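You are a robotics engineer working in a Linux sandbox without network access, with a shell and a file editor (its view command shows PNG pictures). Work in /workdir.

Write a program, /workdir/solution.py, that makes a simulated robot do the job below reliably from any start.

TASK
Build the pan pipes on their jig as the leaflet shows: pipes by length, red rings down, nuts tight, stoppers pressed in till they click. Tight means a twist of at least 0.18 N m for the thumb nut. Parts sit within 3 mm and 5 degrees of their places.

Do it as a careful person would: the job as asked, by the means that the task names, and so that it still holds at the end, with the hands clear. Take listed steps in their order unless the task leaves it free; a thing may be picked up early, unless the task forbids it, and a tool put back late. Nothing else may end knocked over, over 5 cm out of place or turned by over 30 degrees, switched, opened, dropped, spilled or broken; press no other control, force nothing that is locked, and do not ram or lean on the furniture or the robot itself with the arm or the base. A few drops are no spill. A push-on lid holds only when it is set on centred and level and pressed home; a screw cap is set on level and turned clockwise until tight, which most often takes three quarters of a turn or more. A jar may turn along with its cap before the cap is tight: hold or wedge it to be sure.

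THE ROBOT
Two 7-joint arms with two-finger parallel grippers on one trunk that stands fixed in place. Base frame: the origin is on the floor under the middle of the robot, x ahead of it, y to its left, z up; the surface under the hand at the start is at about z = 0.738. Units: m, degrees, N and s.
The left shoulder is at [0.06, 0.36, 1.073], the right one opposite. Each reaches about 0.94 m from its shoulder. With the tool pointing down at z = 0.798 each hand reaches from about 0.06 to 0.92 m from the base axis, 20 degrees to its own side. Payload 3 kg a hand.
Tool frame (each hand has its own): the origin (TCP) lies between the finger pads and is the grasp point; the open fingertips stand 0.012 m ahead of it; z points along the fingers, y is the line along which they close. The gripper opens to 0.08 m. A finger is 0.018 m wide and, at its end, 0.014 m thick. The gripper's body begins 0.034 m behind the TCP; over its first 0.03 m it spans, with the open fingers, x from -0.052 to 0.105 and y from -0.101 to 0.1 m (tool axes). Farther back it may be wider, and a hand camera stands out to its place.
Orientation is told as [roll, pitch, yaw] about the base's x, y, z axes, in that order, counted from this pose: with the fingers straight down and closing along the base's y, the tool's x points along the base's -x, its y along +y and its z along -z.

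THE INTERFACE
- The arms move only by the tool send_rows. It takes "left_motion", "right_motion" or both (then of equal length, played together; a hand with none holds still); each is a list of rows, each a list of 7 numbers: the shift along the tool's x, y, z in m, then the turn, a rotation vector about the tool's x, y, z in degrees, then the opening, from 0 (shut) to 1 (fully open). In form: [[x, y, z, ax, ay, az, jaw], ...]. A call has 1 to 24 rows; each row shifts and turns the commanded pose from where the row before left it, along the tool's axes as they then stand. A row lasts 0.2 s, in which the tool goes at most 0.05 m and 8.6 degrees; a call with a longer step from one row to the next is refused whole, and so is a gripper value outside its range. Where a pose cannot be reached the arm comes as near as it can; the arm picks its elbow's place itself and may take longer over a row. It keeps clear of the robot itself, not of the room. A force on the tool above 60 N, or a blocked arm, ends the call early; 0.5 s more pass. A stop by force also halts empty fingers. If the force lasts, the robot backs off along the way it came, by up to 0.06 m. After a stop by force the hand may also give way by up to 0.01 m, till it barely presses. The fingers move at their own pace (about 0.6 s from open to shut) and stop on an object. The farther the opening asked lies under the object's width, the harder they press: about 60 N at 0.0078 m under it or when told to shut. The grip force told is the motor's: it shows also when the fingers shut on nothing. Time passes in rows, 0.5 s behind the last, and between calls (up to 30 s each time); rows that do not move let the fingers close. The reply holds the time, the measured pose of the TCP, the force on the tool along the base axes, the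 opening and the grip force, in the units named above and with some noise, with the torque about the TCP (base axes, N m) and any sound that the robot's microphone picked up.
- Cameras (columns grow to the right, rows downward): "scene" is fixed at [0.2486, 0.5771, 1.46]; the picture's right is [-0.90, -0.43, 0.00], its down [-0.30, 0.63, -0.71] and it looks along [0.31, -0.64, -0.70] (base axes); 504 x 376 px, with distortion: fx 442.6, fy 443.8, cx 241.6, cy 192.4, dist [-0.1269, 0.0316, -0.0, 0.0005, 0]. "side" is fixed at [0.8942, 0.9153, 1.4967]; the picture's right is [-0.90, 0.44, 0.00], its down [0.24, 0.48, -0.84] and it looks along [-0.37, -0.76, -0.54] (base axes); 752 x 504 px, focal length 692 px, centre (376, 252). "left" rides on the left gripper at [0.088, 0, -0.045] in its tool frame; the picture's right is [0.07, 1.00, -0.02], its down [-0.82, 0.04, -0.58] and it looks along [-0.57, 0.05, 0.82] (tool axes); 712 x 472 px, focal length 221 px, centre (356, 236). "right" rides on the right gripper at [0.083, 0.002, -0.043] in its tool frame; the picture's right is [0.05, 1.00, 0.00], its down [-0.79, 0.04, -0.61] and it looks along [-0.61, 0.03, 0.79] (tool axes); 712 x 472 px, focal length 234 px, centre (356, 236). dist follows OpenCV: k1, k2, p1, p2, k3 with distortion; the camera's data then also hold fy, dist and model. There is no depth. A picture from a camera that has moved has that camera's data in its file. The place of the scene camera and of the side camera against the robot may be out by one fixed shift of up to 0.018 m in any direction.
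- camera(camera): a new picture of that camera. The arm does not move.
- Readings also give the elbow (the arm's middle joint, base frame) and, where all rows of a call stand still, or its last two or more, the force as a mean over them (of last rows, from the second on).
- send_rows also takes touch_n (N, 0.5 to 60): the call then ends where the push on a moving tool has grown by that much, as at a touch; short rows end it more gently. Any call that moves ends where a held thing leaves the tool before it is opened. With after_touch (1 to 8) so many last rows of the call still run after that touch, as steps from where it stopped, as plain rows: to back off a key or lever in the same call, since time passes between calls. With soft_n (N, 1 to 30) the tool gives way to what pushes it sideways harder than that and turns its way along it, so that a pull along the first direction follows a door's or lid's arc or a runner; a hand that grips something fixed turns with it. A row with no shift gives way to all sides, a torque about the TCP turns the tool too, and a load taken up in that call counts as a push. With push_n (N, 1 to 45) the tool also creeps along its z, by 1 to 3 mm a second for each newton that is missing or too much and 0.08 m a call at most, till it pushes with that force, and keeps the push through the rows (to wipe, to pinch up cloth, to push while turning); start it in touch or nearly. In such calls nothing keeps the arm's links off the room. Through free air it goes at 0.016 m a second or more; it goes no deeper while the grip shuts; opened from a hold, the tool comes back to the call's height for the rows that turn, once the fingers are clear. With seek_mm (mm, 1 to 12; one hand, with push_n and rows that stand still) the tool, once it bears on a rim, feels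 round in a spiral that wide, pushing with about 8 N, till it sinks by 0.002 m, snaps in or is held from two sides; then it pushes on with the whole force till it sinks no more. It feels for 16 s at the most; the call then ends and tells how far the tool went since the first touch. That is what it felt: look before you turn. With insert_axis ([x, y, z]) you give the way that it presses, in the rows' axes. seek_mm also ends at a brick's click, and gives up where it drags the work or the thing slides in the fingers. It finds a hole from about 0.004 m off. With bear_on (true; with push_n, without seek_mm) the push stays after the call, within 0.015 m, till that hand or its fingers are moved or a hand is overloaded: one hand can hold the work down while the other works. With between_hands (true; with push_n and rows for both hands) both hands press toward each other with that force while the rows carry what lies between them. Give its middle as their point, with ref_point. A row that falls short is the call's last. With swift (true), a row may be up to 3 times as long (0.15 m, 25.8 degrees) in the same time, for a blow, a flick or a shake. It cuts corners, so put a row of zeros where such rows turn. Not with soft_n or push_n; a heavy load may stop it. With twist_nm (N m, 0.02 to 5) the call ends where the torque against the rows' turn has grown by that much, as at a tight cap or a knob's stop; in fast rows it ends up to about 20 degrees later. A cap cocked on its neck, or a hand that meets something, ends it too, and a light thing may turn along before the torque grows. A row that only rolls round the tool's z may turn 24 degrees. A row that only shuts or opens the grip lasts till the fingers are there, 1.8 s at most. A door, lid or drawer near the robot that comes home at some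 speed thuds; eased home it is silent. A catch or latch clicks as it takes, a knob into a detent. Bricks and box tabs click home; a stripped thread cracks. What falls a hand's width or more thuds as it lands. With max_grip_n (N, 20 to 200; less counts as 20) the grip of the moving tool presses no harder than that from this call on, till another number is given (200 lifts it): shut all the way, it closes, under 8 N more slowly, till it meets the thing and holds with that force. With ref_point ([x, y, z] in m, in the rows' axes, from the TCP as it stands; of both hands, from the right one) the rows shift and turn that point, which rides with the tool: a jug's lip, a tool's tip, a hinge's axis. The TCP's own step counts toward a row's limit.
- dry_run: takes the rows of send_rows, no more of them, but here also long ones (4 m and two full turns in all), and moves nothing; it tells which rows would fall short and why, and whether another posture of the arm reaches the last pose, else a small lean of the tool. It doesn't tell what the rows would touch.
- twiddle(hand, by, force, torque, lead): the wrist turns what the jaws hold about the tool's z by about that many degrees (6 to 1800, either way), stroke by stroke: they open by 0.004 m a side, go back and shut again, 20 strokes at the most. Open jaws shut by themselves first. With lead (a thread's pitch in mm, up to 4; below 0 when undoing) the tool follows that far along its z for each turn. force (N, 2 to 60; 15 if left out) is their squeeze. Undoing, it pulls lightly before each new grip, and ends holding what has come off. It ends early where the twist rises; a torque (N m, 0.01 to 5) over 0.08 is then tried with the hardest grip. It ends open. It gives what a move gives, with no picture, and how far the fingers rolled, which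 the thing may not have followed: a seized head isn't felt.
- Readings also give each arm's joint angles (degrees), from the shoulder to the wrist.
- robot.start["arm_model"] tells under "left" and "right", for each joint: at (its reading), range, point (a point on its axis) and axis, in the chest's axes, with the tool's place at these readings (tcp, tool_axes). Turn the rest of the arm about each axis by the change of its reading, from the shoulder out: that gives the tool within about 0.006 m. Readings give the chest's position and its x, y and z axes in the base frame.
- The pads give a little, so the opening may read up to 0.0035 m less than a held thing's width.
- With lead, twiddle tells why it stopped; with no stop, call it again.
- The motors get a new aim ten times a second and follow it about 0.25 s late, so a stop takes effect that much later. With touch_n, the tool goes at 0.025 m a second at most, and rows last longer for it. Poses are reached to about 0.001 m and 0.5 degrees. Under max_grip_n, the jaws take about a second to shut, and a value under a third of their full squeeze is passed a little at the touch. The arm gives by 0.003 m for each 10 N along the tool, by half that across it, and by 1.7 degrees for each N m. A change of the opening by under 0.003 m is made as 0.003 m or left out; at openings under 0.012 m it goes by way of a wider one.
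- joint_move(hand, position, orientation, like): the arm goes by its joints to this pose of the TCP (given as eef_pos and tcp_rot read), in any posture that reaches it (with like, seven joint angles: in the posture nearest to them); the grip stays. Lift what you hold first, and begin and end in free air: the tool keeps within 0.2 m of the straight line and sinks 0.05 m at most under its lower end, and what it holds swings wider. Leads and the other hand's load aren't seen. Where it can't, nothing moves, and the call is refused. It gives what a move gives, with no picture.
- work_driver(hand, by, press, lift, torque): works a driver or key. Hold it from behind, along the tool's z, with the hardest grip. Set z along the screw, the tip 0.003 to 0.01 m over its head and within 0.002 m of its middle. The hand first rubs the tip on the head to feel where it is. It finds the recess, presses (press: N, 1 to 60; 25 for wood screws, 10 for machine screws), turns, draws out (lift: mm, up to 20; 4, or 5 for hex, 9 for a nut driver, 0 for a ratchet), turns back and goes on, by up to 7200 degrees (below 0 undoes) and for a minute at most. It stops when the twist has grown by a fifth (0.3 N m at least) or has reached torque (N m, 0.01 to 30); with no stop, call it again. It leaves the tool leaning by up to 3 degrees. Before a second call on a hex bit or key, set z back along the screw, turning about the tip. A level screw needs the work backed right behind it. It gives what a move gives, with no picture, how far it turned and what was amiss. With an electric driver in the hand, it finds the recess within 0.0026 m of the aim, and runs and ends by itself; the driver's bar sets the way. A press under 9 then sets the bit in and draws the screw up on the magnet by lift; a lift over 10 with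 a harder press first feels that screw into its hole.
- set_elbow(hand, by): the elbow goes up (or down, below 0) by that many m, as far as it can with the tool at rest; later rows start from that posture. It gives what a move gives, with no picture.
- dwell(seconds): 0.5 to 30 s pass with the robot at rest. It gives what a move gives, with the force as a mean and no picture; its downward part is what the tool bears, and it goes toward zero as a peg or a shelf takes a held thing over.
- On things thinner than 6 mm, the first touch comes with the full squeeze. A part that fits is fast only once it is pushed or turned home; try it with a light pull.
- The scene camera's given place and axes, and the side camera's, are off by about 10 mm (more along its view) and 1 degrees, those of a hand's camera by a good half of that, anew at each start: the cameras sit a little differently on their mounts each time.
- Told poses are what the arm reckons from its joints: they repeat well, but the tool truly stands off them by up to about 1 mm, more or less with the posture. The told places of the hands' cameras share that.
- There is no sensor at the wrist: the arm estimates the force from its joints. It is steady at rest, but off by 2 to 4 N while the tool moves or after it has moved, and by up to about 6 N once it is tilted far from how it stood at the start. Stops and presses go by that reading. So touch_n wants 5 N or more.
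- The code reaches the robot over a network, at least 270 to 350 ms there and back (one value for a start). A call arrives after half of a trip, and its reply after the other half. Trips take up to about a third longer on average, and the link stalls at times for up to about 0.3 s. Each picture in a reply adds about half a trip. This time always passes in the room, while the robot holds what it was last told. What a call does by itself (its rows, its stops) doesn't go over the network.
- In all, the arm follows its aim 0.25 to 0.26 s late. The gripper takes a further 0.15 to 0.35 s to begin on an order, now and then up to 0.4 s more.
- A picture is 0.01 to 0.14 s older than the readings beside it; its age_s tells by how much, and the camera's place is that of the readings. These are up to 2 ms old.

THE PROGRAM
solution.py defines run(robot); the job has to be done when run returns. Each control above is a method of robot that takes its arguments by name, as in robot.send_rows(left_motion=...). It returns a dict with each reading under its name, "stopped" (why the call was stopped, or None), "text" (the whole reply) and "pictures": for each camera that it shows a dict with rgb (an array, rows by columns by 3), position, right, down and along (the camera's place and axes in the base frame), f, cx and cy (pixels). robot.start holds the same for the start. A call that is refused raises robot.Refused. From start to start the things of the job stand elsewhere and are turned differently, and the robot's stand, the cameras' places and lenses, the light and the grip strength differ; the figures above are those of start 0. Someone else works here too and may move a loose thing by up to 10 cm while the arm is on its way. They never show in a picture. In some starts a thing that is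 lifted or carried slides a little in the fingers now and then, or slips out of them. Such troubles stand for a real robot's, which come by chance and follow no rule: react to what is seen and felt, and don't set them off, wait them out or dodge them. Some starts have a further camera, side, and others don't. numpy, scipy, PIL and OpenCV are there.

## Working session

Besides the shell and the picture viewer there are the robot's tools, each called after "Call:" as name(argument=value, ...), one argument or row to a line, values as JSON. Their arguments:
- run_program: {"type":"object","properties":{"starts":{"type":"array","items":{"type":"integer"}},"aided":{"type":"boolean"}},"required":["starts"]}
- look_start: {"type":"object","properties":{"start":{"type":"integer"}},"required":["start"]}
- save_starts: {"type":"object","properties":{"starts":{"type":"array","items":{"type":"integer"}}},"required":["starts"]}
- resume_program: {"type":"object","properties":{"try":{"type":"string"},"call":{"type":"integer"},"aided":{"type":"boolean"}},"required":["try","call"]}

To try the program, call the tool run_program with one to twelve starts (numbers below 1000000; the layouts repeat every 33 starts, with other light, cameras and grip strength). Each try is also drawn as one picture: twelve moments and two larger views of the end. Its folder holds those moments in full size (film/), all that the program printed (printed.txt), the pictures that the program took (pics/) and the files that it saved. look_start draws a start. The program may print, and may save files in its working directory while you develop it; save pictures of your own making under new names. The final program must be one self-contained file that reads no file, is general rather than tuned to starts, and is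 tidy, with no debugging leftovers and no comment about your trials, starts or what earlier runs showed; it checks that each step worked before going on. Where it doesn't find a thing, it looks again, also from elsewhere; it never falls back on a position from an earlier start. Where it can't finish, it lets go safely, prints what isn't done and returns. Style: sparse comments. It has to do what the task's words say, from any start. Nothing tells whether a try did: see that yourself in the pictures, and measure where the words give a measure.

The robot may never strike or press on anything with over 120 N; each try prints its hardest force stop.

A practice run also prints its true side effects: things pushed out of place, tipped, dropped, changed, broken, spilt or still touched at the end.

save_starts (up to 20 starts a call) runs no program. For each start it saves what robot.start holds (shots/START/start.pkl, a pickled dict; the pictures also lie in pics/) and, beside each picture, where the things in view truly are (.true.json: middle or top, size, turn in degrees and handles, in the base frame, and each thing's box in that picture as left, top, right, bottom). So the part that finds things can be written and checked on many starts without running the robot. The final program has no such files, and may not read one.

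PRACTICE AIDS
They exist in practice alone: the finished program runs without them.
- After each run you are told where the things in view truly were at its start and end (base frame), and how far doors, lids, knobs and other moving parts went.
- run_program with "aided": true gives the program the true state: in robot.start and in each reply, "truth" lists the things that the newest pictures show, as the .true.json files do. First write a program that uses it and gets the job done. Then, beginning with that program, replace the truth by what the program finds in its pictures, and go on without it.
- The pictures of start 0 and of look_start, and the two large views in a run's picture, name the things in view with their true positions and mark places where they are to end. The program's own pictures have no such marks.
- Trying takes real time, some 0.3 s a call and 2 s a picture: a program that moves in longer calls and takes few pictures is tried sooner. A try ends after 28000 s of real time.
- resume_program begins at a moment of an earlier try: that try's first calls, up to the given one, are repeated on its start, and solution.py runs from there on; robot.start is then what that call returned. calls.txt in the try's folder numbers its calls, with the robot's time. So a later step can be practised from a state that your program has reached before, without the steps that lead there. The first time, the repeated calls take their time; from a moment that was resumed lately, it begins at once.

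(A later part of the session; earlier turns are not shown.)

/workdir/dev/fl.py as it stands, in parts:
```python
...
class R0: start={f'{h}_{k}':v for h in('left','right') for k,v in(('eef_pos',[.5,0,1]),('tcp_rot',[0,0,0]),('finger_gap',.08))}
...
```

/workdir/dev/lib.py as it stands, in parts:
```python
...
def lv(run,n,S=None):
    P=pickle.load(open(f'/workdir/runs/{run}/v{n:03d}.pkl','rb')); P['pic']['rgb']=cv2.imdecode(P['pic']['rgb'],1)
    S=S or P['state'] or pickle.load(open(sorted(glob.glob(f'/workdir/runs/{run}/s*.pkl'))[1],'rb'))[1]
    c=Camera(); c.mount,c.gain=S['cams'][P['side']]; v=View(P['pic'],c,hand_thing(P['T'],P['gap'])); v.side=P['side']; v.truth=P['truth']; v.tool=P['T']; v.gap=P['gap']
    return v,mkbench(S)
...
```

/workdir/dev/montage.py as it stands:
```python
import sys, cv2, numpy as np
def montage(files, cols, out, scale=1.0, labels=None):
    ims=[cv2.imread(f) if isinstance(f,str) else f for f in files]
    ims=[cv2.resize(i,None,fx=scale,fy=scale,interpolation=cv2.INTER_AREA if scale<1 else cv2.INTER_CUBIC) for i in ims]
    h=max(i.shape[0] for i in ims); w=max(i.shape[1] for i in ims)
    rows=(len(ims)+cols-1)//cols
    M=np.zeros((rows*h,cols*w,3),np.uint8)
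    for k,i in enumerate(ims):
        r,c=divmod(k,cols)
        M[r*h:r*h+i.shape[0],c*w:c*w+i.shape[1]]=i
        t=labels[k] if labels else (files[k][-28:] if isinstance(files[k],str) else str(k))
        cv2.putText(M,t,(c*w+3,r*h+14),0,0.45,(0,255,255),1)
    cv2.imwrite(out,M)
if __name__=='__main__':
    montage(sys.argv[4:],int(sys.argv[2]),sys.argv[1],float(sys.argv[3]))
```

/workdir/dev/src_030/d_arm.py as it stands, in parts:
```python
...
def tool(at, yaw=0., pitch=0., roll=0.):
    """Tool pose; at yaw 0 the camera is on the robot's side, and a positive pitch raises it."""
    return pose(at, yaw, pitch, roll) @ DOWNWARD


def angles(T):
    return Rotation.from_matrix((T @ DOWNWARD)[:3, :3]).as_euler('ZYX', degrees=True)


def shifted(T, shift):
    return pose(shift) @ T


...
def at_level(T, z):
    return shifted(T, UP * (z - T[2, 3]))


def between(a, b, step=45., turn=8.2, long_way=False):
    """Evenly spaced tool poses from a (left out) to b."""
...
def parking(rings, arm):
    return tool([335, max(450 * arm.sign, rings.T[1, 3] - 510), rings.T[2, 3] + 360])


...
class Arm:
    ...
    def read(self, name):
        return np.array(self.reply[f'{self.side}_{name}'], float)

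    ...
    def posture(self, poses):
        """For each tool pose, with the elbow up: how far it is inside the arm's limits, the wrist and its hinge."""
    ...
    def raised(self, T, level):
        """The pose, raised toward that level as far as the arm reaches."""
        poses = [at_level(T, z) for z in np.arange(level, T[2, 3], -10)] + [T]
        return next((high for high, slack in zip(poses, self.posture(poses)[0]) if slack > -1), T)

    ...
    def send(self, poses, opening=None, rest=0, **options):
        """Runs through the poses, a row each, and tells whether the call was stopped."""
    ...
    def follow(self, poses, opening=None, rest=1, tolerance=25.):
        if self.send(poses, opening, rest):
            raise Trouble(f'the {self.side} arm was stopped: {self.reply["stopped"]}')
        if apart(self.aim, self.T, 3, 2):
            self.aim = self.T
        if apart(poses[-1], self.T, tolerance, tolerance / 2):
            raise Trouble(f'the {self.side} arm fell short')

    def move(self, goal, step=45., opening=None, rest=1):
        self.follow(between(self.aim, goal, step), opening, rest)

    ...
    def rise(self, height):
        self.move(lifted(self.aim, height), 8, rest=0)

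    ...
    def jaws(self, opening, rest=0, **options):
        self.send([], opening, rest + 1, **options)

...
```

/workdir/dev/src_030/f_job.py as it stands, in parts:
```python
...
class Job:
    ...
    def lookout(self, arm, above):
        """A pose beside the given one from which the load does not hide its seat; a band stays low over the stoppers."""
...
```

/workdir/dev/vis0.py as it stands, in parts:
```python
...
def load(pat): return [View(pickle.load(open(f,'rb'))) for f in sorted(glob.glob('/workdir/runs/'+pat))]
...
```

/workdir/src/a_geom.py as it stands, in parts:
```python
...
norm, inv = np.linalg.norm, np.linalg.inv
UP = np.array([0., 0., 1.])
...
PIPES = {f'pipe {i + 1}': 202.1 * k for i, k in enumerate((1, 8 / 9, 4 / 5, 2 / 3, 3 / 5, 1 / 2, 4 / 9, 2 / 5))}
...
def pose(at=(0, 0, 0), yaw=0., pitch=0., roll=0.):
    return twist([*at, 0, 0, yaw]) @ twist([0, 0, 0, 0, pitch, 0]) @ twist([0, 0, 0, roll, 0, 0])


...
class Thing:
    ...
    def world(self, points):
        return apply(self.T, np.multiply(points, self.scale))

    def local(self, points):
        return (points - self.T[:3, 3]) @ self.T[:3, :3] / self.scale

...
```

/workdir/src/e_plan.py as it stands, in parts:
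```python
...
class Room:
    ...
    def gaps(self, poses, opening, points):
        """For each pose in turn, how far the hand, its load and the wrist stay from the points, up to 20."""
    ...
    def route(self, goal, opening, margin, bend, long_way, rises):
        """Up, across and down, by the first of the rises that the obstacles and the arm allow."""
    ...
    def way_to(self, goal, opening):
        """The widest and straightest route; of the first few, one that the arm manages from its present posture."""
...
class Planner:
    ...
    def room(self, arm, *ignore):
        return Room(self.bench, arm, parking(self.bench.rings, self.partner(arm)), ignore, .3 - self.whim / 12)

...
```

```bash
cd /workdir/dev; export OMP_NUM_THREADS=1; W=200 ./lg 032_start31 777 800 | grep "PLAN\|look\|TROUBLE\|picked"; cat > t88.py <<'E'
from fl import *
def setup(run,n,side):
    v,b=lv(run,n); arms=[Arm(R0,s) for s in('right','left')]; arm=arms[side=='left']; arm.aim=v.tool; P=Planner(b,arms)
    if b.held: arm.load=b.held[0]; arm.grasp=inv(v.tool)@arm.load.T
    return v,b,arm,P
def show(room,R,op):
    for T,g,s in zip(R,room.gaps(R,op,room.points),room.arm.posture(R)[0]): print('  ',T[:3,3].round(),angles(T).round(),'gap %.1f slack %.1f'%(g,s))
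if __name__=='__main__':
    v,b,arm,P=setup('032_start56',56,'left'); room=P.room(arm); above=tool([752,40.7,936.9+65.2],83.5); show(room,[arm.aim]+between(arm.aim,at_level(above,arm.aim[2,3]),12)+between(at_level(above,arm.aim[2,3]),above,20),16.8)
    v,b,arm,P=setup('032_start56',81,'left'); t=arm.load; arm.load=None; b.held=[]; t.T=b.rings.T@pose([-220,45,0]); b.loose.append(t); print(t.world(UP*t.height))
    arm.aim=tool([646.5,-257.5,934.8],-51.4,-17); room=P.room(arm); show(room,[arm.aim]+room.way_to(shifted(parking(b.rings,arm),[135,-280,0]),23.2)[:8],23.2)
E
python3 t88.py
```

```text
1449.2 #777 look v082 right fit_part
1449.2 #777 PLAN 0s ('right', 'pipe 6', 1, 'cost 21', 'at', [332.0, -57.0, 51.0], '[559.3 324.7 847.2 | 68.8 -18.0 0.0]', 'open 29.5', 'build', '[666.9 -45.3 869.2 | 99.1 -18.0 0.0]')
1457.4 #781 look v083 right observe
1461.3 #784 look v084 right observe
1472.4 #789 picked gap 17.4 of 17.5
1472.4 #789 TROUBLE NoWay('no free way for the right arm') 
1483.2 #794 look v085 right follow_load
1486.0 #797 look v086 right follow_load
   [ 726.   42. 1072.] [83.  0.  0.] gap 12.2 slack 0.4
   [ 735.   42. 1072.] [83.  0.  0.] gap 6.9 slack 0.5
   [ 743.   41. 1072.] [83.  0.  0.] gap 3.9 slack 0.6
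   [ 752.   41. 1072.] [83.  0.  0.] gap 4.2 slack 0.7
   [ 752.   41. 1055.] [84.  0.  0.] gap 4.2 slack 0.7
   [ 752.   41. 1037.] [84.  0.  0.] gap 4.2 slack 0.7
   [ 752.   41. 1020.] [84.  0.  0.] gap 4.2 slack 0.7
   [ 752.   41. 1002.] [84.  0.  0.] gap 4.2 slack 0.7
[ 646.51 -257.34  920.72]
   [ 646. -258.  935.] [-51. -17.   0.] gap -0.0 slack 0.5
   [ 646. -258.  952.] [-51. -17.   0.] gap 17.2 slack -0.0
   [ 646. -258.  970.] [-51. -17.   0.] gap 20.0 slack -0.8
   [ 646. -258.  970.] [-51. -17.   0.] gap 20.0 slack -0.8
   [ 636. -232.  977.] [-48. -16.   0.] gap 20.0 slack 9.9
   [ 626. -207.  985.] [-45. -15.   0.] gap 20.0 slack 20.2
   [ 615. -182.  993.] [-42. -14.   0.] gap 20.0 slack 30.4
   [ 605. -157. 1000.] [-39. -13.  -0.] gap 20.0 slack 40.2
   [ 595. -132. 1008.] [-36. -12.  -0.] gap 20.0 slack 49.8
```

```bash
cd /workdir/dev; export OMP_NUM_THREADS=1; cat > t89.py <<'E'
from t88 import *
v,b,arm,P=setup('032_start31',85,'right'); room=P.room(arm); arm.aim=tool([559.3,324.7,847.2+38],68.8,-18); above=tool([666.9,-45.3,869.2+65.2],99.1,-18)
J=Job(R0); J.arms=P.arms; J.bench=b; J.planner=P; g=J.lookout(arm,above); print(g[:3,3],[(t.kind,b.rings.local(t.middle).round()) for t in b.loose if t.kind in PIPES])
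show(room,[arm.aim,arm.raised(arm.aim,1100),g],17.4)
for m in (4,2,1,0,-2):
    print(m,[(bend,lw) for bend in (0,35,-35,70,-70,140,-140) for lw in (False,True) for rises in (range(0,261,20),range(-180,0,30)) if room.route(g,17.4,m,bend,lw,rises)])
show(room,between(arm.raised(arm.aim,1100),arm.raised(g,1200),12)[:14],17.4)
E
python3 t89.py; grep " #56[1-5] " ../runs/032_start56/log.txt | cut -c1-30; awk '$2>1068 && $2<1095' ../runs/032_start56/calls.txt | tr '\n' ';'; sed -n 1,48p ../src/z_debug.py | cut -c1-220; sed -n 125,142p ../src/z_debug.py | cut -c1-220; cat build.py
```

```text
[612.59 -54.   994.4 ] [('pipe 8', array([-330.,  -52.,   40.])), ('pipe 7', array([262., -77.,  45.]))]
   [559. 325. 885.] [ 69. -18.   0.] gap 2.7 slack 3.5
   [ 559.  325. 1010.] [ 69. -18.   0.] gap -0.4 slack -0.5
   [613. -54. 994.] [ 99. -18.   0.] gap 20.0 slack 75.0
4 []
2 []
1 [(0, False)]
0 [(0, False), (0, False), (35, False), (70, False)]
-2 [(0, False), (0, False), (35, False), (-35, False), (70, False)]
   [ 561.  314. 1015.] [ 70. -18.   0.] gap 0.4 slack 2.6
   [ 562.  304. 1021.] [ 70. -18.  -0.] gap 5.9 slack 5.7
   [ 564.  293. 1026.] [ 71. -18.   0.] gap 11.2 slack 8.6
   [ 565.  283. 1031.] [ 72. -18.  -0.] gap 16.1 slack 11.5
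   [ 567.  272. 1036.] [ 73. -18.   0.] gap 20.0 slack 14.3
   [ 568.  262. 1042.] [ 74. -18.  -0.] gap 20.0 slack 16.9
   [ 570.  251. 1047.] [ 75. -18.   0.] gap 20.0 slack 19.5
   [ 571.  241. 1052.] [ 76. -18.   0.] gap 20.0 slack 22.0
   [ 573.  230. 1058.] [ 76. -18.   0.] gap 20.0 slack 24.4
   [ 574.  220. 1063.] [ 77. -18.   0.] gap 20.0 slack 26.7
   [ 576.  209. 1068.] [ 78. -18.   0.] gap 20.0 slack 28.9
   [ 577.  198. 1073.] [ 79. -18.   0.] gap 20.0 slack 31.0
   [ 579.  188. 1079.] [ 80. -18.  -0.] gap 20.0 slack 33.0
   [ 580.  177. 1084.] [ 81. -18.   0.] gap 20.0 slack 34.9
1130.2 #561    . l 16 {'touch_
1130.2 #561   descend left -0.
1131.7 #562    . l 2  [ 646.8 
1133.5 #563    . l 5  [ 646.5 
1133.5 #563  PLAN 0s ('right',
1139.6 #565    . l 23  [ 469.8
540 1087.2 s dry_run;541 1090.5 s send_rows;542 1090.9 s camera;543 1091.6 s dry_run;544 1094.1 s send_rows;545 1094.5 s camera;import pickle as _pk, time as _tm, base64 as _b64, traceback as _tb
np.set_printoptions(precision=2, suppress=True, linewidth=200)
cv2.setNumThreads(1)
_D = dict(n=0, calls=0, job=None, t=0, t0=_tm.time(), truth={})
def _log(*a): print('%6.1f #%d' % (_D['t'], _D['calls']), *a, file=open('log.txt', 'a'))
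def _p(T): return '[%.1f %.1f %.1f | %.1f %.1f %.1f]' % (*T[:3, 3], *angles(T))
def _d(a, b): s = inv(a) @ b; return np.r_[s[:3, 3], Rotation.from_matrix(s[:3, :3]).as_rotvec(degrees=True)]
def _state(j):
    b = j.bench
    if not b: return None
    return dict(rings=(b.rings.T, b.scale), built=[(t.kind, t.T) for t in b.built], loose=[(t.kind, t.T) for t in b.loose],
                held=[(t.kind, t.T) for t in b.held], cams={a.side: (a.camera.mount, a.camera.gain) for a in j.arms},
                parts={s.name: b.built.index(t) for s, t in j.parts.items() if t in b.built})
_DRY = 0
def _drop(r, name, k):
    arm = _D.get('carry')
    if not (_DROP and arm and arm.load and name == 'send_rows' and list(k) == [arm.side + '_motion']): return None
    rng = _D.setdefault('rng', np.random.default_rng([_DROP['seed'], int(abs(arm.load.T[0, 3]) * 10)]))
    if _D['drops'] >= np.ceil(_DROP[family(arm.load.kind)]): return None
    rows = k[arm.side + '_motion']
    for i, row in enumerate(rows[:21]):
        if rng.random() < norm(row[:3]) * 2 * _DROP[family(arm.load.kind)] ** .5:
            tail = (rows[i:i + 2] + [[0] * 7] * 2)[:3]
            r.send_rows(**{arm.side + '_motion': rows[:i] + [x[:6] + [(arm.gap + 9) / 80] for x in tail]})
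            R = r.send_rows(**{arm.side + '_motion': [[0] * 7] * 3}); _D['calls'] += 1
            if R[arm.side + '_finger_gap'] < .005:
                R['stopped'] = 'harness: the held thing left the tool'; _D['drops'] += 1; _D['fails'] = 0
                _log('  DROP', arm.load.kind, _D['job'].bench.rings.local(np.array(R[arm.side + '_eef_pos']) * 1000).round().tolist())
            else: R['stopped'] = 'harness: caught again'
            return R
class _Robot:
    def __init__(s, r): s.r, s.start, s.Refused = r, r.start, r.Refused
    def __getattr__(s, name):
        def call(**k):
            R = _drop(s.r, name, k) or getattr(s.r, name)(**k); _D['calls'] += 1; _D['t'] = R.get('time', _D['t'])
            if name == 'dry_run':
                _D['calls'] -= _DRY
                if 'short' in R['text']: _log('  DRY', R['text'][:170].replace('\n', ' '))
            elif name == 'set_elbow': _log('  ELBOW', R[k['hand'] + '_elbow'], R[k['hand'] + '_joint angles'], R['stopped'] or '')
            elif name == 'camera':
                _D['pic'] = R['pictures'][k['camera']]; _D['tr'] = R.get('truth')
            else:
                h = 'left' if 'left_motion' in k or k.get('hand') == 'left' else 'right'; rows = k.get(h + '_motion', [])
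                _log('   .', h[0], len(rows), {a: b for a, b in k.items() if 'motion' not in a} or '', np.array(R[h + '_eef_pos']) * 1000, R[h + '_tcp_rot'][::-1],
                     'F', R[h + '_ft_force'], 'Tz', R[h + '_ft_torque'][2], 'gap %.1f' % (R[h + '_finger_gap'] * 1000), R[h + '_grasp_force'],
                     (R['stopped'] or '')[11:75], R.get('heard') or '', [l[:260] for l in R['text'].split('\n') if 'short' in l or 'reach' in l] or '')
            return R
        return call
def _st(s):
    _D['job'] = s; L = list(_steps(s))
    if _RESUME:
        _D['calls'], (name, S) = _pk.loads(_b64.b64decode(_RESUME))
        b = s.bench = Bench(Thing('rings', *S['rings'])); s.planner = Planner(b, s.arms)
        b.built, b.loose = ([b.make(*x) for x in S[k]] for k in ('built', 'loose')); b.jig = b.built[0]
        for a in s.arms: a.camera.mount, a.camera.gain = S['cams'][a.side]
        seats = {x.name: x for x in BAND_SEATS + NUT_SEATS + PIPE_SEATS + STOPPER_SEATS}
        s.parts = {seats[k]: b.built[i] for k, i in S['parts'].items()}
        L = L[[n for n, _ in L].index(name):]
    L = [x for x in L if not any(w in x[0] for w in _OMIT)]
    return L[:[n for n, _ in L].index(_STOP)] + L[-1:] if _STOP else L
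Job.steps = _st
_run = run
def run(robot):
    try: _run(_Robot(robot))
    except _Quit: print('QUIT')
    _log('END real %.0fs' % (_tm.time() - _D['t0']))
# usage: build.py [final] [resume=TRY:CALL] [stop="step name"] [bad=N] [drop=band,nut,pipe,stopper,seed]
import sys,glob,pickle,base64
o=dict(a.split('=',1) if '=' in a else (a,1) for a in sys.argv[1:])
src='\n\n'.join(open(f).read() for f in sorted(glob.glob('/workdir/src/[a-y]_*.py')))
if 'final' not in o:
    r=''
    if 'resume' in o:
        t,c,*v=o['resume'].split(':')  # TRY:CALL[:VIEW:step name]
        S=(v[1],pickle.load(open(f'/workdir/runs/{t}/v{int(v[0]):03d}.pkl','rb'))['state']) if v else pickle.load(open(f'/workdir/runs/{t}/s{int(c):04d}.pkl','rb'))
        r=base64.b64encode(pickle.dumps((int(c),S))).decode()
    d=dict(zip(('band','nut','pipe','stopper','seed'),eval(o['drop']))) if 'drop' in o else None
    src+=f"\n\n_DROP={d!r}\n_OMIT={o['omit'].split(',') if 'omit' in o else []!r}\n_RESUME={r!r}\n_STOP={o.get('stop')!r}\n_MAXBAD={int(o.get('bad',25))}\n"+open('/workdir/src/z_debug.py').read()
if 'exp' in o: src+=open(o['exp']).read()
compile(src,'s','exec'); open('/workdir/solution.py','w').write(src); print(len(src.splitlines()),'lines')
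```

```bash
cd /workdir/dev; cat > x3.py <<'E'


def run(robot):
    arm = Arm(robot, 'left')
    def say(n): print(n, arm.T[:3, 3], arm.read('ft_force'), arm.gap, arm.reply.get('heard')); print('  ', robot.camera(camera='left').get('heard'))
    say('down')
    arm.jaws(arm.gap + 6.5, 1); say('open')
    arm.rise(32); say('up')
    arm.send([], rest=8); say('wait')
    arm.rise(35); say('up more')
    arm.send([], rest=8); say('wait')
    arm.move(tool([595, -132, 1008], -36, -12), 28); say('away')
E
python3 build.py exp=x3.py
```

```text
2002 lines
```

Call:
resume_program(
  try="032_start56",
  call=561,
)

```text
start 56: the program ran to its end; ended at 1147 s after 13 calls; force stops 0; side effects: none; picture: runs/033_start56/film.png
truly, at the start (base frame, m): post band middle [0.558, 0.122, 0.775], turned -81.0 degrees; plain band middle [0.605, -0.235, 0.75], turned -71.0 degrees; cane pipe middle [0.759, -0.354, 0.841], turned -163.0 degrees; cane pipe middle [0.752, 0.277, 0.83], turned -21.0 degrees; cane pipe middle [0.855, -0.349, 0.821], turned 116.0 degrees; cane pipe middle [0.763, 0.246, 0.807], turned 17.0 degrees; cane pipe middle [0.753, -0.277, 0.801], turned 130.0 degrees; cane pipe middle [0.677, 0.223, 0.79], turned -4.0 degrees; cane pipe middle [0.847, -0.265, 0.785], turned 34.0 degrees; cane pipe middle [0.689, 0.292, 0.78], turned -110.0 degrees; thumb nut middle [0.619, 0.202, 0.746], turned 18.0 degrees; thumb nut middle [0.68, -0.294, 0.746], turned 48.0 degrees; pipe stopper middle [0.594, 0.168, 0.748], turned 91.0 degrees; pipe stopper middle [0.664, 0.107, 0.748], turned 72.0 degrees; pipe stopper middle [0.63, 0.056, 0.751], turned 76.0 degrees; pipe stopper middle [0.654, -0.009, 0.751], turned -53.0 degrees
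truly, at the end (base frame, m): post band middle [0.761, -0.017, 0.801], turned -81.0 degrees; plain band middle [0.761, -0.017, 0.811], turned -81.0 degrees; cane pipe middle [0.749, 0.063, 0.862], turned -136.0 degrees; cane pipe middle [0.646, -0.255, 0.83], turned -39.0 degrees; cane pipe middle [0.855, -0.349, 0.821], turned 116.0 degrees; cane pipe middle [0.763, 0.246, 0.807], turned 17.0 degrees; cane pipe middle [0.753, -0.277, 0.801], turned 130.0 degrees; cane pipe middle [0.677, 0.223, 0.79], turned -4.0 degrees; cane pipe middle [0.847, -0.265, 0.785], turned 34.0 degrees; cane pipe middle [0.689, 0.292, 0.78], turned -110.0 degrees; thumb nut middle [0.741, 0.113, 0.823], turned 84.0 degrees; thumb nut middle [0.78, -0.147, 0.823], turned -88.0 degrees; pipe stopper middle [0.594, 0.168, 0.748], turned 91.0 degrees; pipe stopper middle [0.664, 0.107, 0.748], turned 72.0 degrees; pipe stopper middle [0.63, 0.056, 0.751], turned 76.0 degrees; pipe stopper middle [0.654, -0.009, 0.751], turned -53.0 degrees
down [ 646.4 -256.6  905.7] [-0.5 -1.   2.6] 17.2 None
   None
open [ 646.7 -257.   902.9] [ 0.  -1.6 -0.8] 23.2 None
   None
up [ 646.  -257.6  934.7] [ 0.7 -0.1 -2.3] 23.2 None
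   None
wait [ 646.1 -257.5  934.6] [ 0.9 -0.1 -2.1] 23.2 None
   None
up more [ 646.2 -256.8  970.1] [ 0.5 -1.  -0.3] 23.2 None
   None
wait [ 645.8 -257.2  969.8] [-0.1 -0.9 -0.6] 23.2 None
   None
away [ 595.3 -130.9 1007.8] [ 1.1 -1.  -0.2] 23.2 None
   None
```

```bash
cd /workdir/dev; cat > x3.py <<'E'


def run(robot):
    arm = Arm(robot, 'left')
    def say(n): print(n, arm.T[:3, 3], arm.read('ft_force'), arm.gap, arm.reply.get('heard'))
    arm.jaws(arm.gap + 6.5, 1); say('open')
    arm.rise(32); say('up')
    a = shifted(arm.aim, 35 * UP); robot.camera(camera='left')
    arm.follow(between(arm.aim, a, 30) + [a] + between(a, tool([470, 170, 1100]), 30)); say('away'); robot.camera(camera='left')
E
python3 build.py exp=x3.py
```

```text
1999 lines
```

Call:
resume_program(
  try="032_start56",
  call=561,
)

```text
start 56: the program ran to its end; ended at 1140 s after 5 calls; force stops 0; side effects: none; picture: runs/034_start56/film.png
truly, at the start (base frame, m): post band middle [0.558, 0.122, 0.775], turned -81.0 degrees; plain band middle [0.605, -0.235, 0.75], turned -71.0 degrees; cane pipe middle [0.759, -0.354, 0.841], turned -163.0 degrees; cane pipe middle [0.752, 0.277, 0.83], turned -21.0 degrees; cane pipe middle [0.855, -0.349, 0.821], turned 116.0 degrees; cane pipe middle [0.763, 0.246, 0.807], turned 17.0 degrees; cane pipe middle [0.753, -0.277, 0.801], turned 130.0 degrees; cane pipe middle [0.677, 0.223, 0.79], turned -4.0 degrees; cane pipe middle [0.847, -0.265, 0.785], turned 34.0 degrees; cane pipe middle [0.689, 0.292, 0.78], turned -110.0 degrees; thumb nut middle [0.619, 0.202, 0.746], turned 18.0 degrees; thumb nut middle [0.68, -0.294, 0.746], turned 48.0 degrees; pipe stopper middle [0.594, 0.168, 0.748],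 turned 91.0 degrees; pipe stopper middle [0.664, 0.107, 0.748], turned 72.0 degrees; pipe stopper middle [0.63, 0.056, 0.751], turned 76.0 degrees; pipe stopper middle [0.654, -0.009, 0.751], turned -53.0 degrees
truly, at the end (base frame, m): post band middle [0.761, -0.017, 0.801], turned -81.0 degrees; plain band middle [0.761, -0.017, 0.811], turned -81.0 degrees; cane pipe middle [0.749, 0.063, 0.862], turned -136.0 degrees; cane pipe middle [0.646, -0.256, 0.83], turned -39.0 degrees; cane pipe middle [0.855, -0.349, 0.821], turned 116.0 degrees; cane pipe middle [0.763, 0.246, 0.807], turned 17.0 degrees; cane pipe middle [0.753, -0.277, 0.801], turned 130.0 degrees; cane pipe middle [0.677, 0.223, 0.79], turned -4.0 degrees; cane pipe middle [0.847, -0.265, 0.785], turned 34.0 degrees; cane pipe middle [0.689, 0.292, 0.78], turned -110.0 degrees; thumb nut middle [0.741, 0.113, 0.823], turned 84.0 degrees; thumb nut middle [0.78, -0.147, 0.823], turned -88.0 degrees; pipe stopper middle [0.594, 0.168, 0.748], turned 91.0 degrees; pipe stopper middle [0.664, 0.107, 0.748], turned 72.0 degrees; pipe stopper middle [0.63, 0.056, 0.751], turned 76.0 degrees; pipe stopper middle [0.654, -0.009, 0.751], turned -53.0 degrees
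open [ 646.8 -257.2  902.6] [ 0.  -1.  -0.7] 23.2 None
up [ 646.6 -257.2  935.1] [ 1.9 -0.5 -1.7] 23.2 None
away [ 470.4  170.4 1096.3] [ 0.9 -1.5  0.4] 23.2 None
```

```bash
cd /workdir/dev; export OMP_NUM_THREADS=1; cat > t90.py <<'E'
from t88 import *
v,b,_,P=setup('032_start56',82,'right'); arm=P.arms[1]
for z,x in itertools.product((934.3,935),(646,646.5,647.5)):
    arm.aim=tool([x,-257.3,z],-51.4,-17.1,.35); room=P.room(arm); R=room.way_to(shifted(parking(b.rings,arm),[135,-280,0]),23.2); print(len(R)+1,[T[:3,3].round().tolist() for T in R[:4]])
print([(t.kind,t.T[:3,3]) for t in b.loose if t.kind=='pipe 2'])
E
python3 t90.py
```

```text
23 [[646.0, -257.0, 957.0], [646.0, -257.0, 980.0], [646.0, -257.0, 980.0], [635.0, -231.0, 987.0]]
24 [[646.0, -257.0, 952.0], [646.0, -257.0, 970.0], [646.0, -257.0, 970.0], [636.0, -232.0, 977.0]]
24 [[648.0, -257.0, 952.0], [648.0, -257.0, 970.0], [648.0, -257.0, 970.0], [637.0, -232.0, 977.0]]
23 [[646.0, -257.0, 957.0], [646.0, -257.0, 980.0], [646.0, -257.0, 980.0], [635.0, -231.0, 987.0]]
24 [[646.0, -257.0, 952.0], [646.0, -257.0, 970.0], [646.0, -257.0, 970.0], [636.0, -232.0, 977.0]]
24 [[648.0, -257.0, 952.0], [648.0, -257.0, 970.0], [648.0, -257.0, 970.0], [637.0, -232.0, 977.0]]
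[('pipe 2', array([ 646.51, -257.34,  739.82]))]
```

```bash
cd /workdir/dev; cat > x3.py <<'E'


def run(robot):
    arm = Arm(robot, 'left')
    def say(n): print(n, arm.T[:3, 3], arm.read('ft_force'), arm.gap, arm.reply.get('heard'), arm.reply['time'])
    say('start')
    for i in range(4): print(robot.camera(camera='left').get('time'))
    arm.send([], rest=8); say('wait')
E
python3 build.py exp=x3.py
```

```text
1998 lines
```

Call:
resume_program(
  try="032_start56",
  call=563,
)

```text
start 56: the program ran to its end; ended at 1138 s after 5 calls; force stops 0; side effects: pp pipe2 on the floor; picture: runs/035_start56/film.png
truly, at the start (base frame, m): post band middle [0.558, 0.122, 0.775], turned -81.0 degrees; plain band middle [0.605, -0.235, 0.75], turned -71.0 degrees; cane pipe middle [0.759, -0.354, 0.841], turned -163.0 degrees; cane pipe middle [0.752, 0.277, 0.83], turned -21.0 degrees; cane pipe middle [0.855, -0.349, 0.821], turned 116.0 degrees; cane pipe middle [0.763, 0.246, 0.807], turned 17.0 degrees; cane pipe middle [0.753, -0.277, 0.801], turned 130.0 degrees; cane pipe middle [0.677, 0.223, 0.79], turned -4.0 degrees; cane pipe middle [0.847, -0.265, 0.785], turned 34.0 degrees; cane pipe middle [0.689, 0.292, 0.78], turned -110.0 degrees; thumb nut middle [0.619, 0.202, 0.746], turned 18.0 degrees; thumb nut middle [0.68, -0.294, 0.746], turned 48.0 degrees; pipe stopper middle [0.594, 0.168, 0.748], turned 91.0 degrees; pipe stopper middle [0.664, 0.107, 0.748], turned 72.0 degrees; pipe stopper middle [0.63, 0.056, 0.751], turned 76.0 degrees; pipe stopper middle [0.654, -0.009, 0.751], turned -53.0 degrees
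truly, at the end (base frame, m): post band middle [0.761, -0.017, 0.801], turned -81.0 degrees; plain band middle [0.761, -0.017, 0.811], turned -81.0 degrees; cane pipe middle [0.749, 0.063, 0.862], turned -136.0 degrees; cane pipe middle [0.452, -0.287, 0.002], turned -71.0 degrees; cane pipe middle [0.855, -0.349, 0.821], turned 116.0 degrees; cane pipe middle [0.763, 0.246, 0.807], turned 17.0 degrees; cane pipe middle [0.753, -0.277, 0.801], turned 130.0 degrees; cane pipe middle [0.677, 0.223, 0.79], turned -4.0 degrees; cane pipe middle [0.847, -0.265, 0.785], turned 34.0 degrees; cane pipe middle [0.689, 0.292, 0.78], turned -110.0 degrees; thumb nut middle [0.741, 0.113, 0.823], turned 84.0 degrees; thumb nut middle [0.78, -0.147, 0.823], turned -88.0 degrees; pipe stopper middle [0.594, 0.168, 0.748], turned 91.0 degrees; pipe stopper middle [0.664, 0.107, 0.748], turned 72.0 degrees; pipe stopper middle [0.63, 0.056, 0.751], turned 76.0 degrees; pipe stopper middle [0.654, -0.009, 0.751], turned -53.0 degrees
start [ 646.5 -257.2  934.9] [ 1.7 -1.1 -2.2] 23.2 None 1133.5
None
None
None
None
wait [ 646.5 -257.2  934.9] [ 1.6 -1.1 -2.2] 23.2 thud, thud 1138.3
```

```bash
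cd /workdir/dev; python3 - <<'E'
import cv2,glob
from montage import montage
F=sorted(glob.glob('../runs/033_start56/pics/*left.png'))[1:5]+sorted(glob.glob('../runs/035_start56/pics/*left.png'))[:4]; print(F)
montage([cv2.rotate(cv2.imread(f),cv2.ROTATE_180)[:,200:520] for f in F],4,'m.png')
E
```

```text
['../runs/033_start56/pics/619_left.png', '../runs/033_start56/pics/621_left.png', '../runs/033_start56/pics/623_left.png', '../runs/033_start56/pics/625_left.png', '../runs/035_start56/pics/620_left.png', '../runs/035_start56/pics/621_left.png', '../runs/035_start56/pics/622_left.png', '../runs/035_start56/pics/623_left.png']
```

View /workdir/dev/m.png

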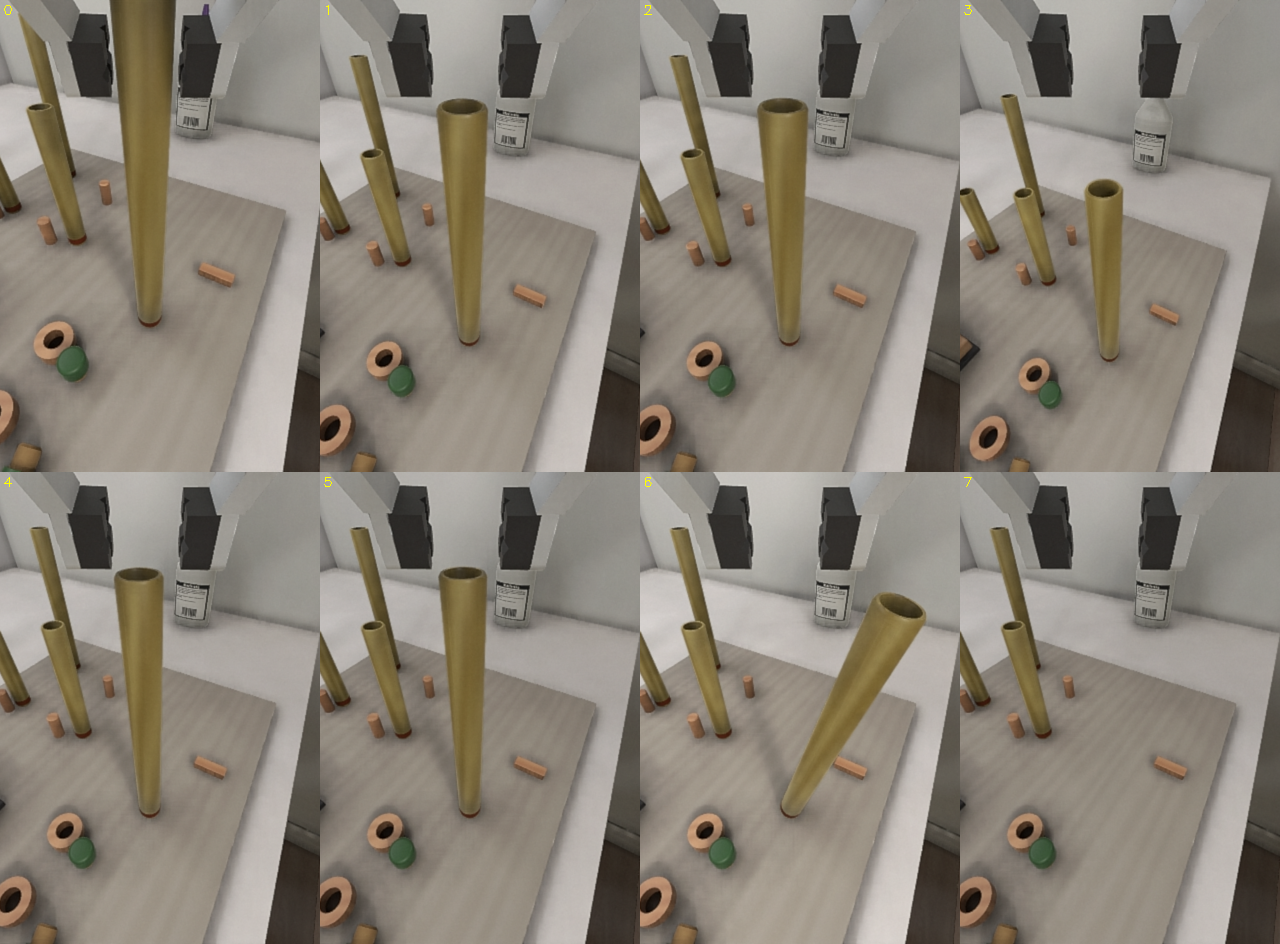

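```bash
cd /workdir/dev; export OMP_NUM_THREADS=1; W=200 ./lg 032_start56 600 800 | grep "FOUND\|observe\|TROUBLE\|PLAN" | cut -d' ' -f2- | head -24; W=170 ./lg 032_start32 1044 1105 | grep -v "fold\|SWING" | cut -d' ' -f2- | head -44; W=170 ./lg 032_start32 1190 1330 | grep "PLAN\|descend\|TROUB\|pushed" | cut -d' ' -f2- | awk 'NR<5||NR>16' | cut -c1-170
```

```text
#602 PLAN 0s None
#602 TROUBLE Trouble('no pipe 2 is within reach') 
#654 PLAN 0s None
#654 TROUBLE Trouble('no pipe 2 is within reach') 
#673 FOUND pipe 2 [-37, -83, 72] yaw 179 tilt 89
#673 PLAN 4s ('right', 'pipe 2', 0, 'cost 52', 'at', [-37.0, -83.0, 72.0], '[750.3 -121.2 820.8 | -60.1 32.7 36.4]', 'open 28.9', 'rest', '[689.2 -320.0 894.4 | 83.6 -50.0 0.0]')
#676 look v107 right observe
#679 look v108 right observe
#679 PLAN 4s ('right', 'pipe 2', 0, 'cost 43', 'at', [-32.0, -83.0, 72.0], '[750.5 -128.8 820.5 | -56.9 36.7 38.5]', 'open 28.9', 'rest', '[645.6 -265.3 906.7 | 83.6 -45.0 0.0]')
#682 look v109 right observe
#685 look v110 right observe
#691 TROUBLE Trouble('the grip missed the pipe 2') 
#731 PLAN 4s ('right', 'pipe 2', 0, 'cost 37', 'at', [-33.0, -83.0, 72.0], '[751.6 -130.0 820.8 | -56.2 36.7 38.5]', 'open 28.9', 'rest', '[805.8 -300.8 906.7 | 68.6 -45.0 0.0]')
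#738 look v121 right observe
#741 look v122 right observe
#745 TROUBLE Trouble('the fingers were stopped on the way to the pipe 2') 
#752 PLAN 5s ('right', 'pipe 2', 0, 'cost 52', 'at', [-33.0, -84.0, 70.0], '[747.6 -74.4 816.6 | 97.7 1.2 -15.0]', 'open 28.9', 'rest', '[604.7 -188.8 753.5 | -51.4 0.0 0.0]')
#756 look v123 right observe
#756 PLAN 5s ('right', 'pipe 2', 0, 'cost 62', 'at', [-29.0, -91.0, 70.0], '[758.9 -116.6 819.1 | -55.3 36.7 38.5]', 'open 22.9', 'rest', '[583.6 61.2 898.7 | 143.6 -45.0 0.0]')
#760 look v124 right observe
#760 PLAN 5s ('right', 'pipe 2', 0, 'cost 54', 'at', [-34.0, -84.0, 70.0], '[751.2 -122.9 819.1 | -56.6 36.7 38.5]', 'open 28.9', 'rest', '[576.4 117.4 898.7 | 158.6 -45.0 -0.0]')
#763 look v125 right observe
#763 PLAN 5s ('right', 'pipe 2', 0, 'cost 62', 'at', [-41.0, -84.0, 70.0], '[753.0 -129.0 819.1 | -55.9 36.7 38.5]', 'open 28.9', 'rest', '[811.8 -359.7 898.7 | -21.4 -45.0 0.0]')
#766 look v126 right observe
#1044 pushed -0.4 True
#1044 STEP fit the stopper of pipe 8 real 2733s
#1044 PLAN 6s ('left', 'stopper', 0, 'cost 46', 'at', [-46.0, 11.0, 8.0], '[479.4 14.9 766.4 | -33.8 3.0 -0.1]', 'open 34.3', 'rest', '[472.6 -165.4 766.4 | -80.9 
#1051 look v135 left observe
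#1054 look v136 left observe
#1057 descend left -1.5 off [ 0.16 -0.17]
#1057 reached True [-1.06 1.01 -0.39 2.52 0. 0.13]
#1059 MISSED [477.8 16.6 790.5 | -36.2 3.0 0.2] [479.0 14.6 792.4 | -36.0 2.9 0.0] [ 13.8 31.2 23.9 124.7 -23.9 31.5 19.9] : 0.0 right_grasp_force: 25.3 right_join
#1059 picked gap 20.6 of 22.3
#1063 descend left -0.9 off [-1.69 -0.25]
#1065 PLAN 0s ('right', 'stopper', 0, 'cost 12', 'at', [-224.0, 46.0, 8.0], '[480.1 -159.8 758.3 | 9.8 45.0 0.0]', 'open 28.3', 'build', '[594.5 -6.2 851.4 | 100.2
#1073 look v137 right observe
#1076 look v138 right observe
#1079 descend left 0.7 off [-0.35 0.54]
#1079 reached True [ 0.7 -1.11 -2.3 -0.11 -0. -0.01]
#1081 picked gap 15.0 of 16.3
#1085 look v139 right follow_load
#1085 load moved [-0.28 -0.12 -0.25 -0. 0. -0. ] tip [-0.28 -0.12 -0.25] score [0.51 0.51] 
#1088 look v140 right follow_load
#1088 load moved [-0.04 -0.01 -0.04 -0. 0. 0. ] tip [-0.04 -0.01 -0.04] score [0.44 0.44] 
#1088 top moved [-2.59 1.43 1.57] 0.58
#1092 descend left 9.1 off [0.44 0.4 ]
#1093 descend left 9.2 off [0.04 0.4 ]
#1094 inserted False [ 0.82 -0.03 18.31 -0.13 0.3 0. ]
#1097 look v141 right follow_load
#1097 load moved [-0.21 0.09 -0.19 0. -0. -0. ] tip [-0.21 0.09 -0.19] score [0.49 0.49] 
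#1100 look v142 right follow_load
#1100 load moved [ 0.02 0.24 0.02 -0. 0. -0. ] tip [0.02 0.24 0.02] score [0.43 0.43] 
#1100 top moved [-0.54 -0.35 0.2 ] 0.52
#1104 descend left 9.1 off [0.47 0.41]
#1105 descend left 9.1 off [ 0.77 -0.09]
#1200 descend left 9.0 off [0.21 0.22]
#1201 descend left 9.0 off [0.21 0.22]
#1202 TROUBLE Trouble('the stopper does not go in') 
#1208 descend left 0.0 off [-0.7 0.9]
#1297 descend left 8.6 off [-0.21 -0.25]
#1298 descend left 8.6 off [ 0.19 -0.25]
#1309 descend left 2.4 off [-0.16 0.77]
#1316 descend left -0.1 off [0.49 0.31]
#1319 pushed -1.5 True
```

```bash
cd /workdir; ls; ls src dev | head -150; wc -l src/*
```

```text
dev
pics
runs
shots
solution.py
src
start0
dev:
base0.py
base1.py
bench1.pkl
bench14.pkl
bench17.pkl
bench18.pkl
bench3.pkl
bench33.pkl
bench36.pkl
bench4.pkl
bench43.pkl
bench67.pkl
bench7.pkl
bench8.pkl
build.py
cal0_left.npy
cal0_right.npy
cal5.pkl
cv
dr
e1.py
e2.py
e3.py
e30.py
e40.py
e41.py
e42.py
e43.py
e44.py
e45.py
e46.py
e50.py
e51.py
e52.py
e53.py
e54.py
e55.py
e60.py
e61.py
e62.py
e63.py
e64.py
ed.py
fake.py
fl.py
frames.pkl
hv
lf
lg
lib.py
m.png
m1.png
montage.py
nuts.py
o1.txt
o2.txt
plot.py
sm
src_019
src_020
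src_024
src_026
src_027
src_029
src_030
sv
t1.py
t10.py
t11.py
t12.py
t13.py
t14.py
t15.py
t16.py
t2.py
t20.py
t21.py
t22.py
t23.py
t24.py
t3.py
t30.py
t31.py
t32.py
t33.py
t4.py
t40.py
t41.py
t42.py
t43.py
t44.py
t45.py
t46.py
t47.py
t48.py
t49.py
t5.py
t50.py
t51.py
t52.py
t53.py
t54.py
t55.py
t56.py
t57.py
t58.py
t59.py
t6.py
t60.py
t61.py
t62.py
t63.py
t64.py
t65.py
t66.py
t67.py
t68.py
t69.py
t7.py
t70.py
t71.py
t72.py
t73.py
t74.py
t75.py
t76.py
t77.py
t78.py
t79.py
t8.py
t80.py
t81.py
t82.py
t83.py
t84.py
t85.py
t86.py
t87.py
t88.py
t89.py
t8b.py
t9.py
t90.py
truth.py
vis0.py
x1.py
x2.py
x3.py

   224 src/a_geom.py
   254 src/b_vision.py
   324 src/c_bench.py
   231 src/d_arm.py
   317 src/e_plan.py
   481 src/f_job.py
   142 src/z_debug.py
  1973 total
```

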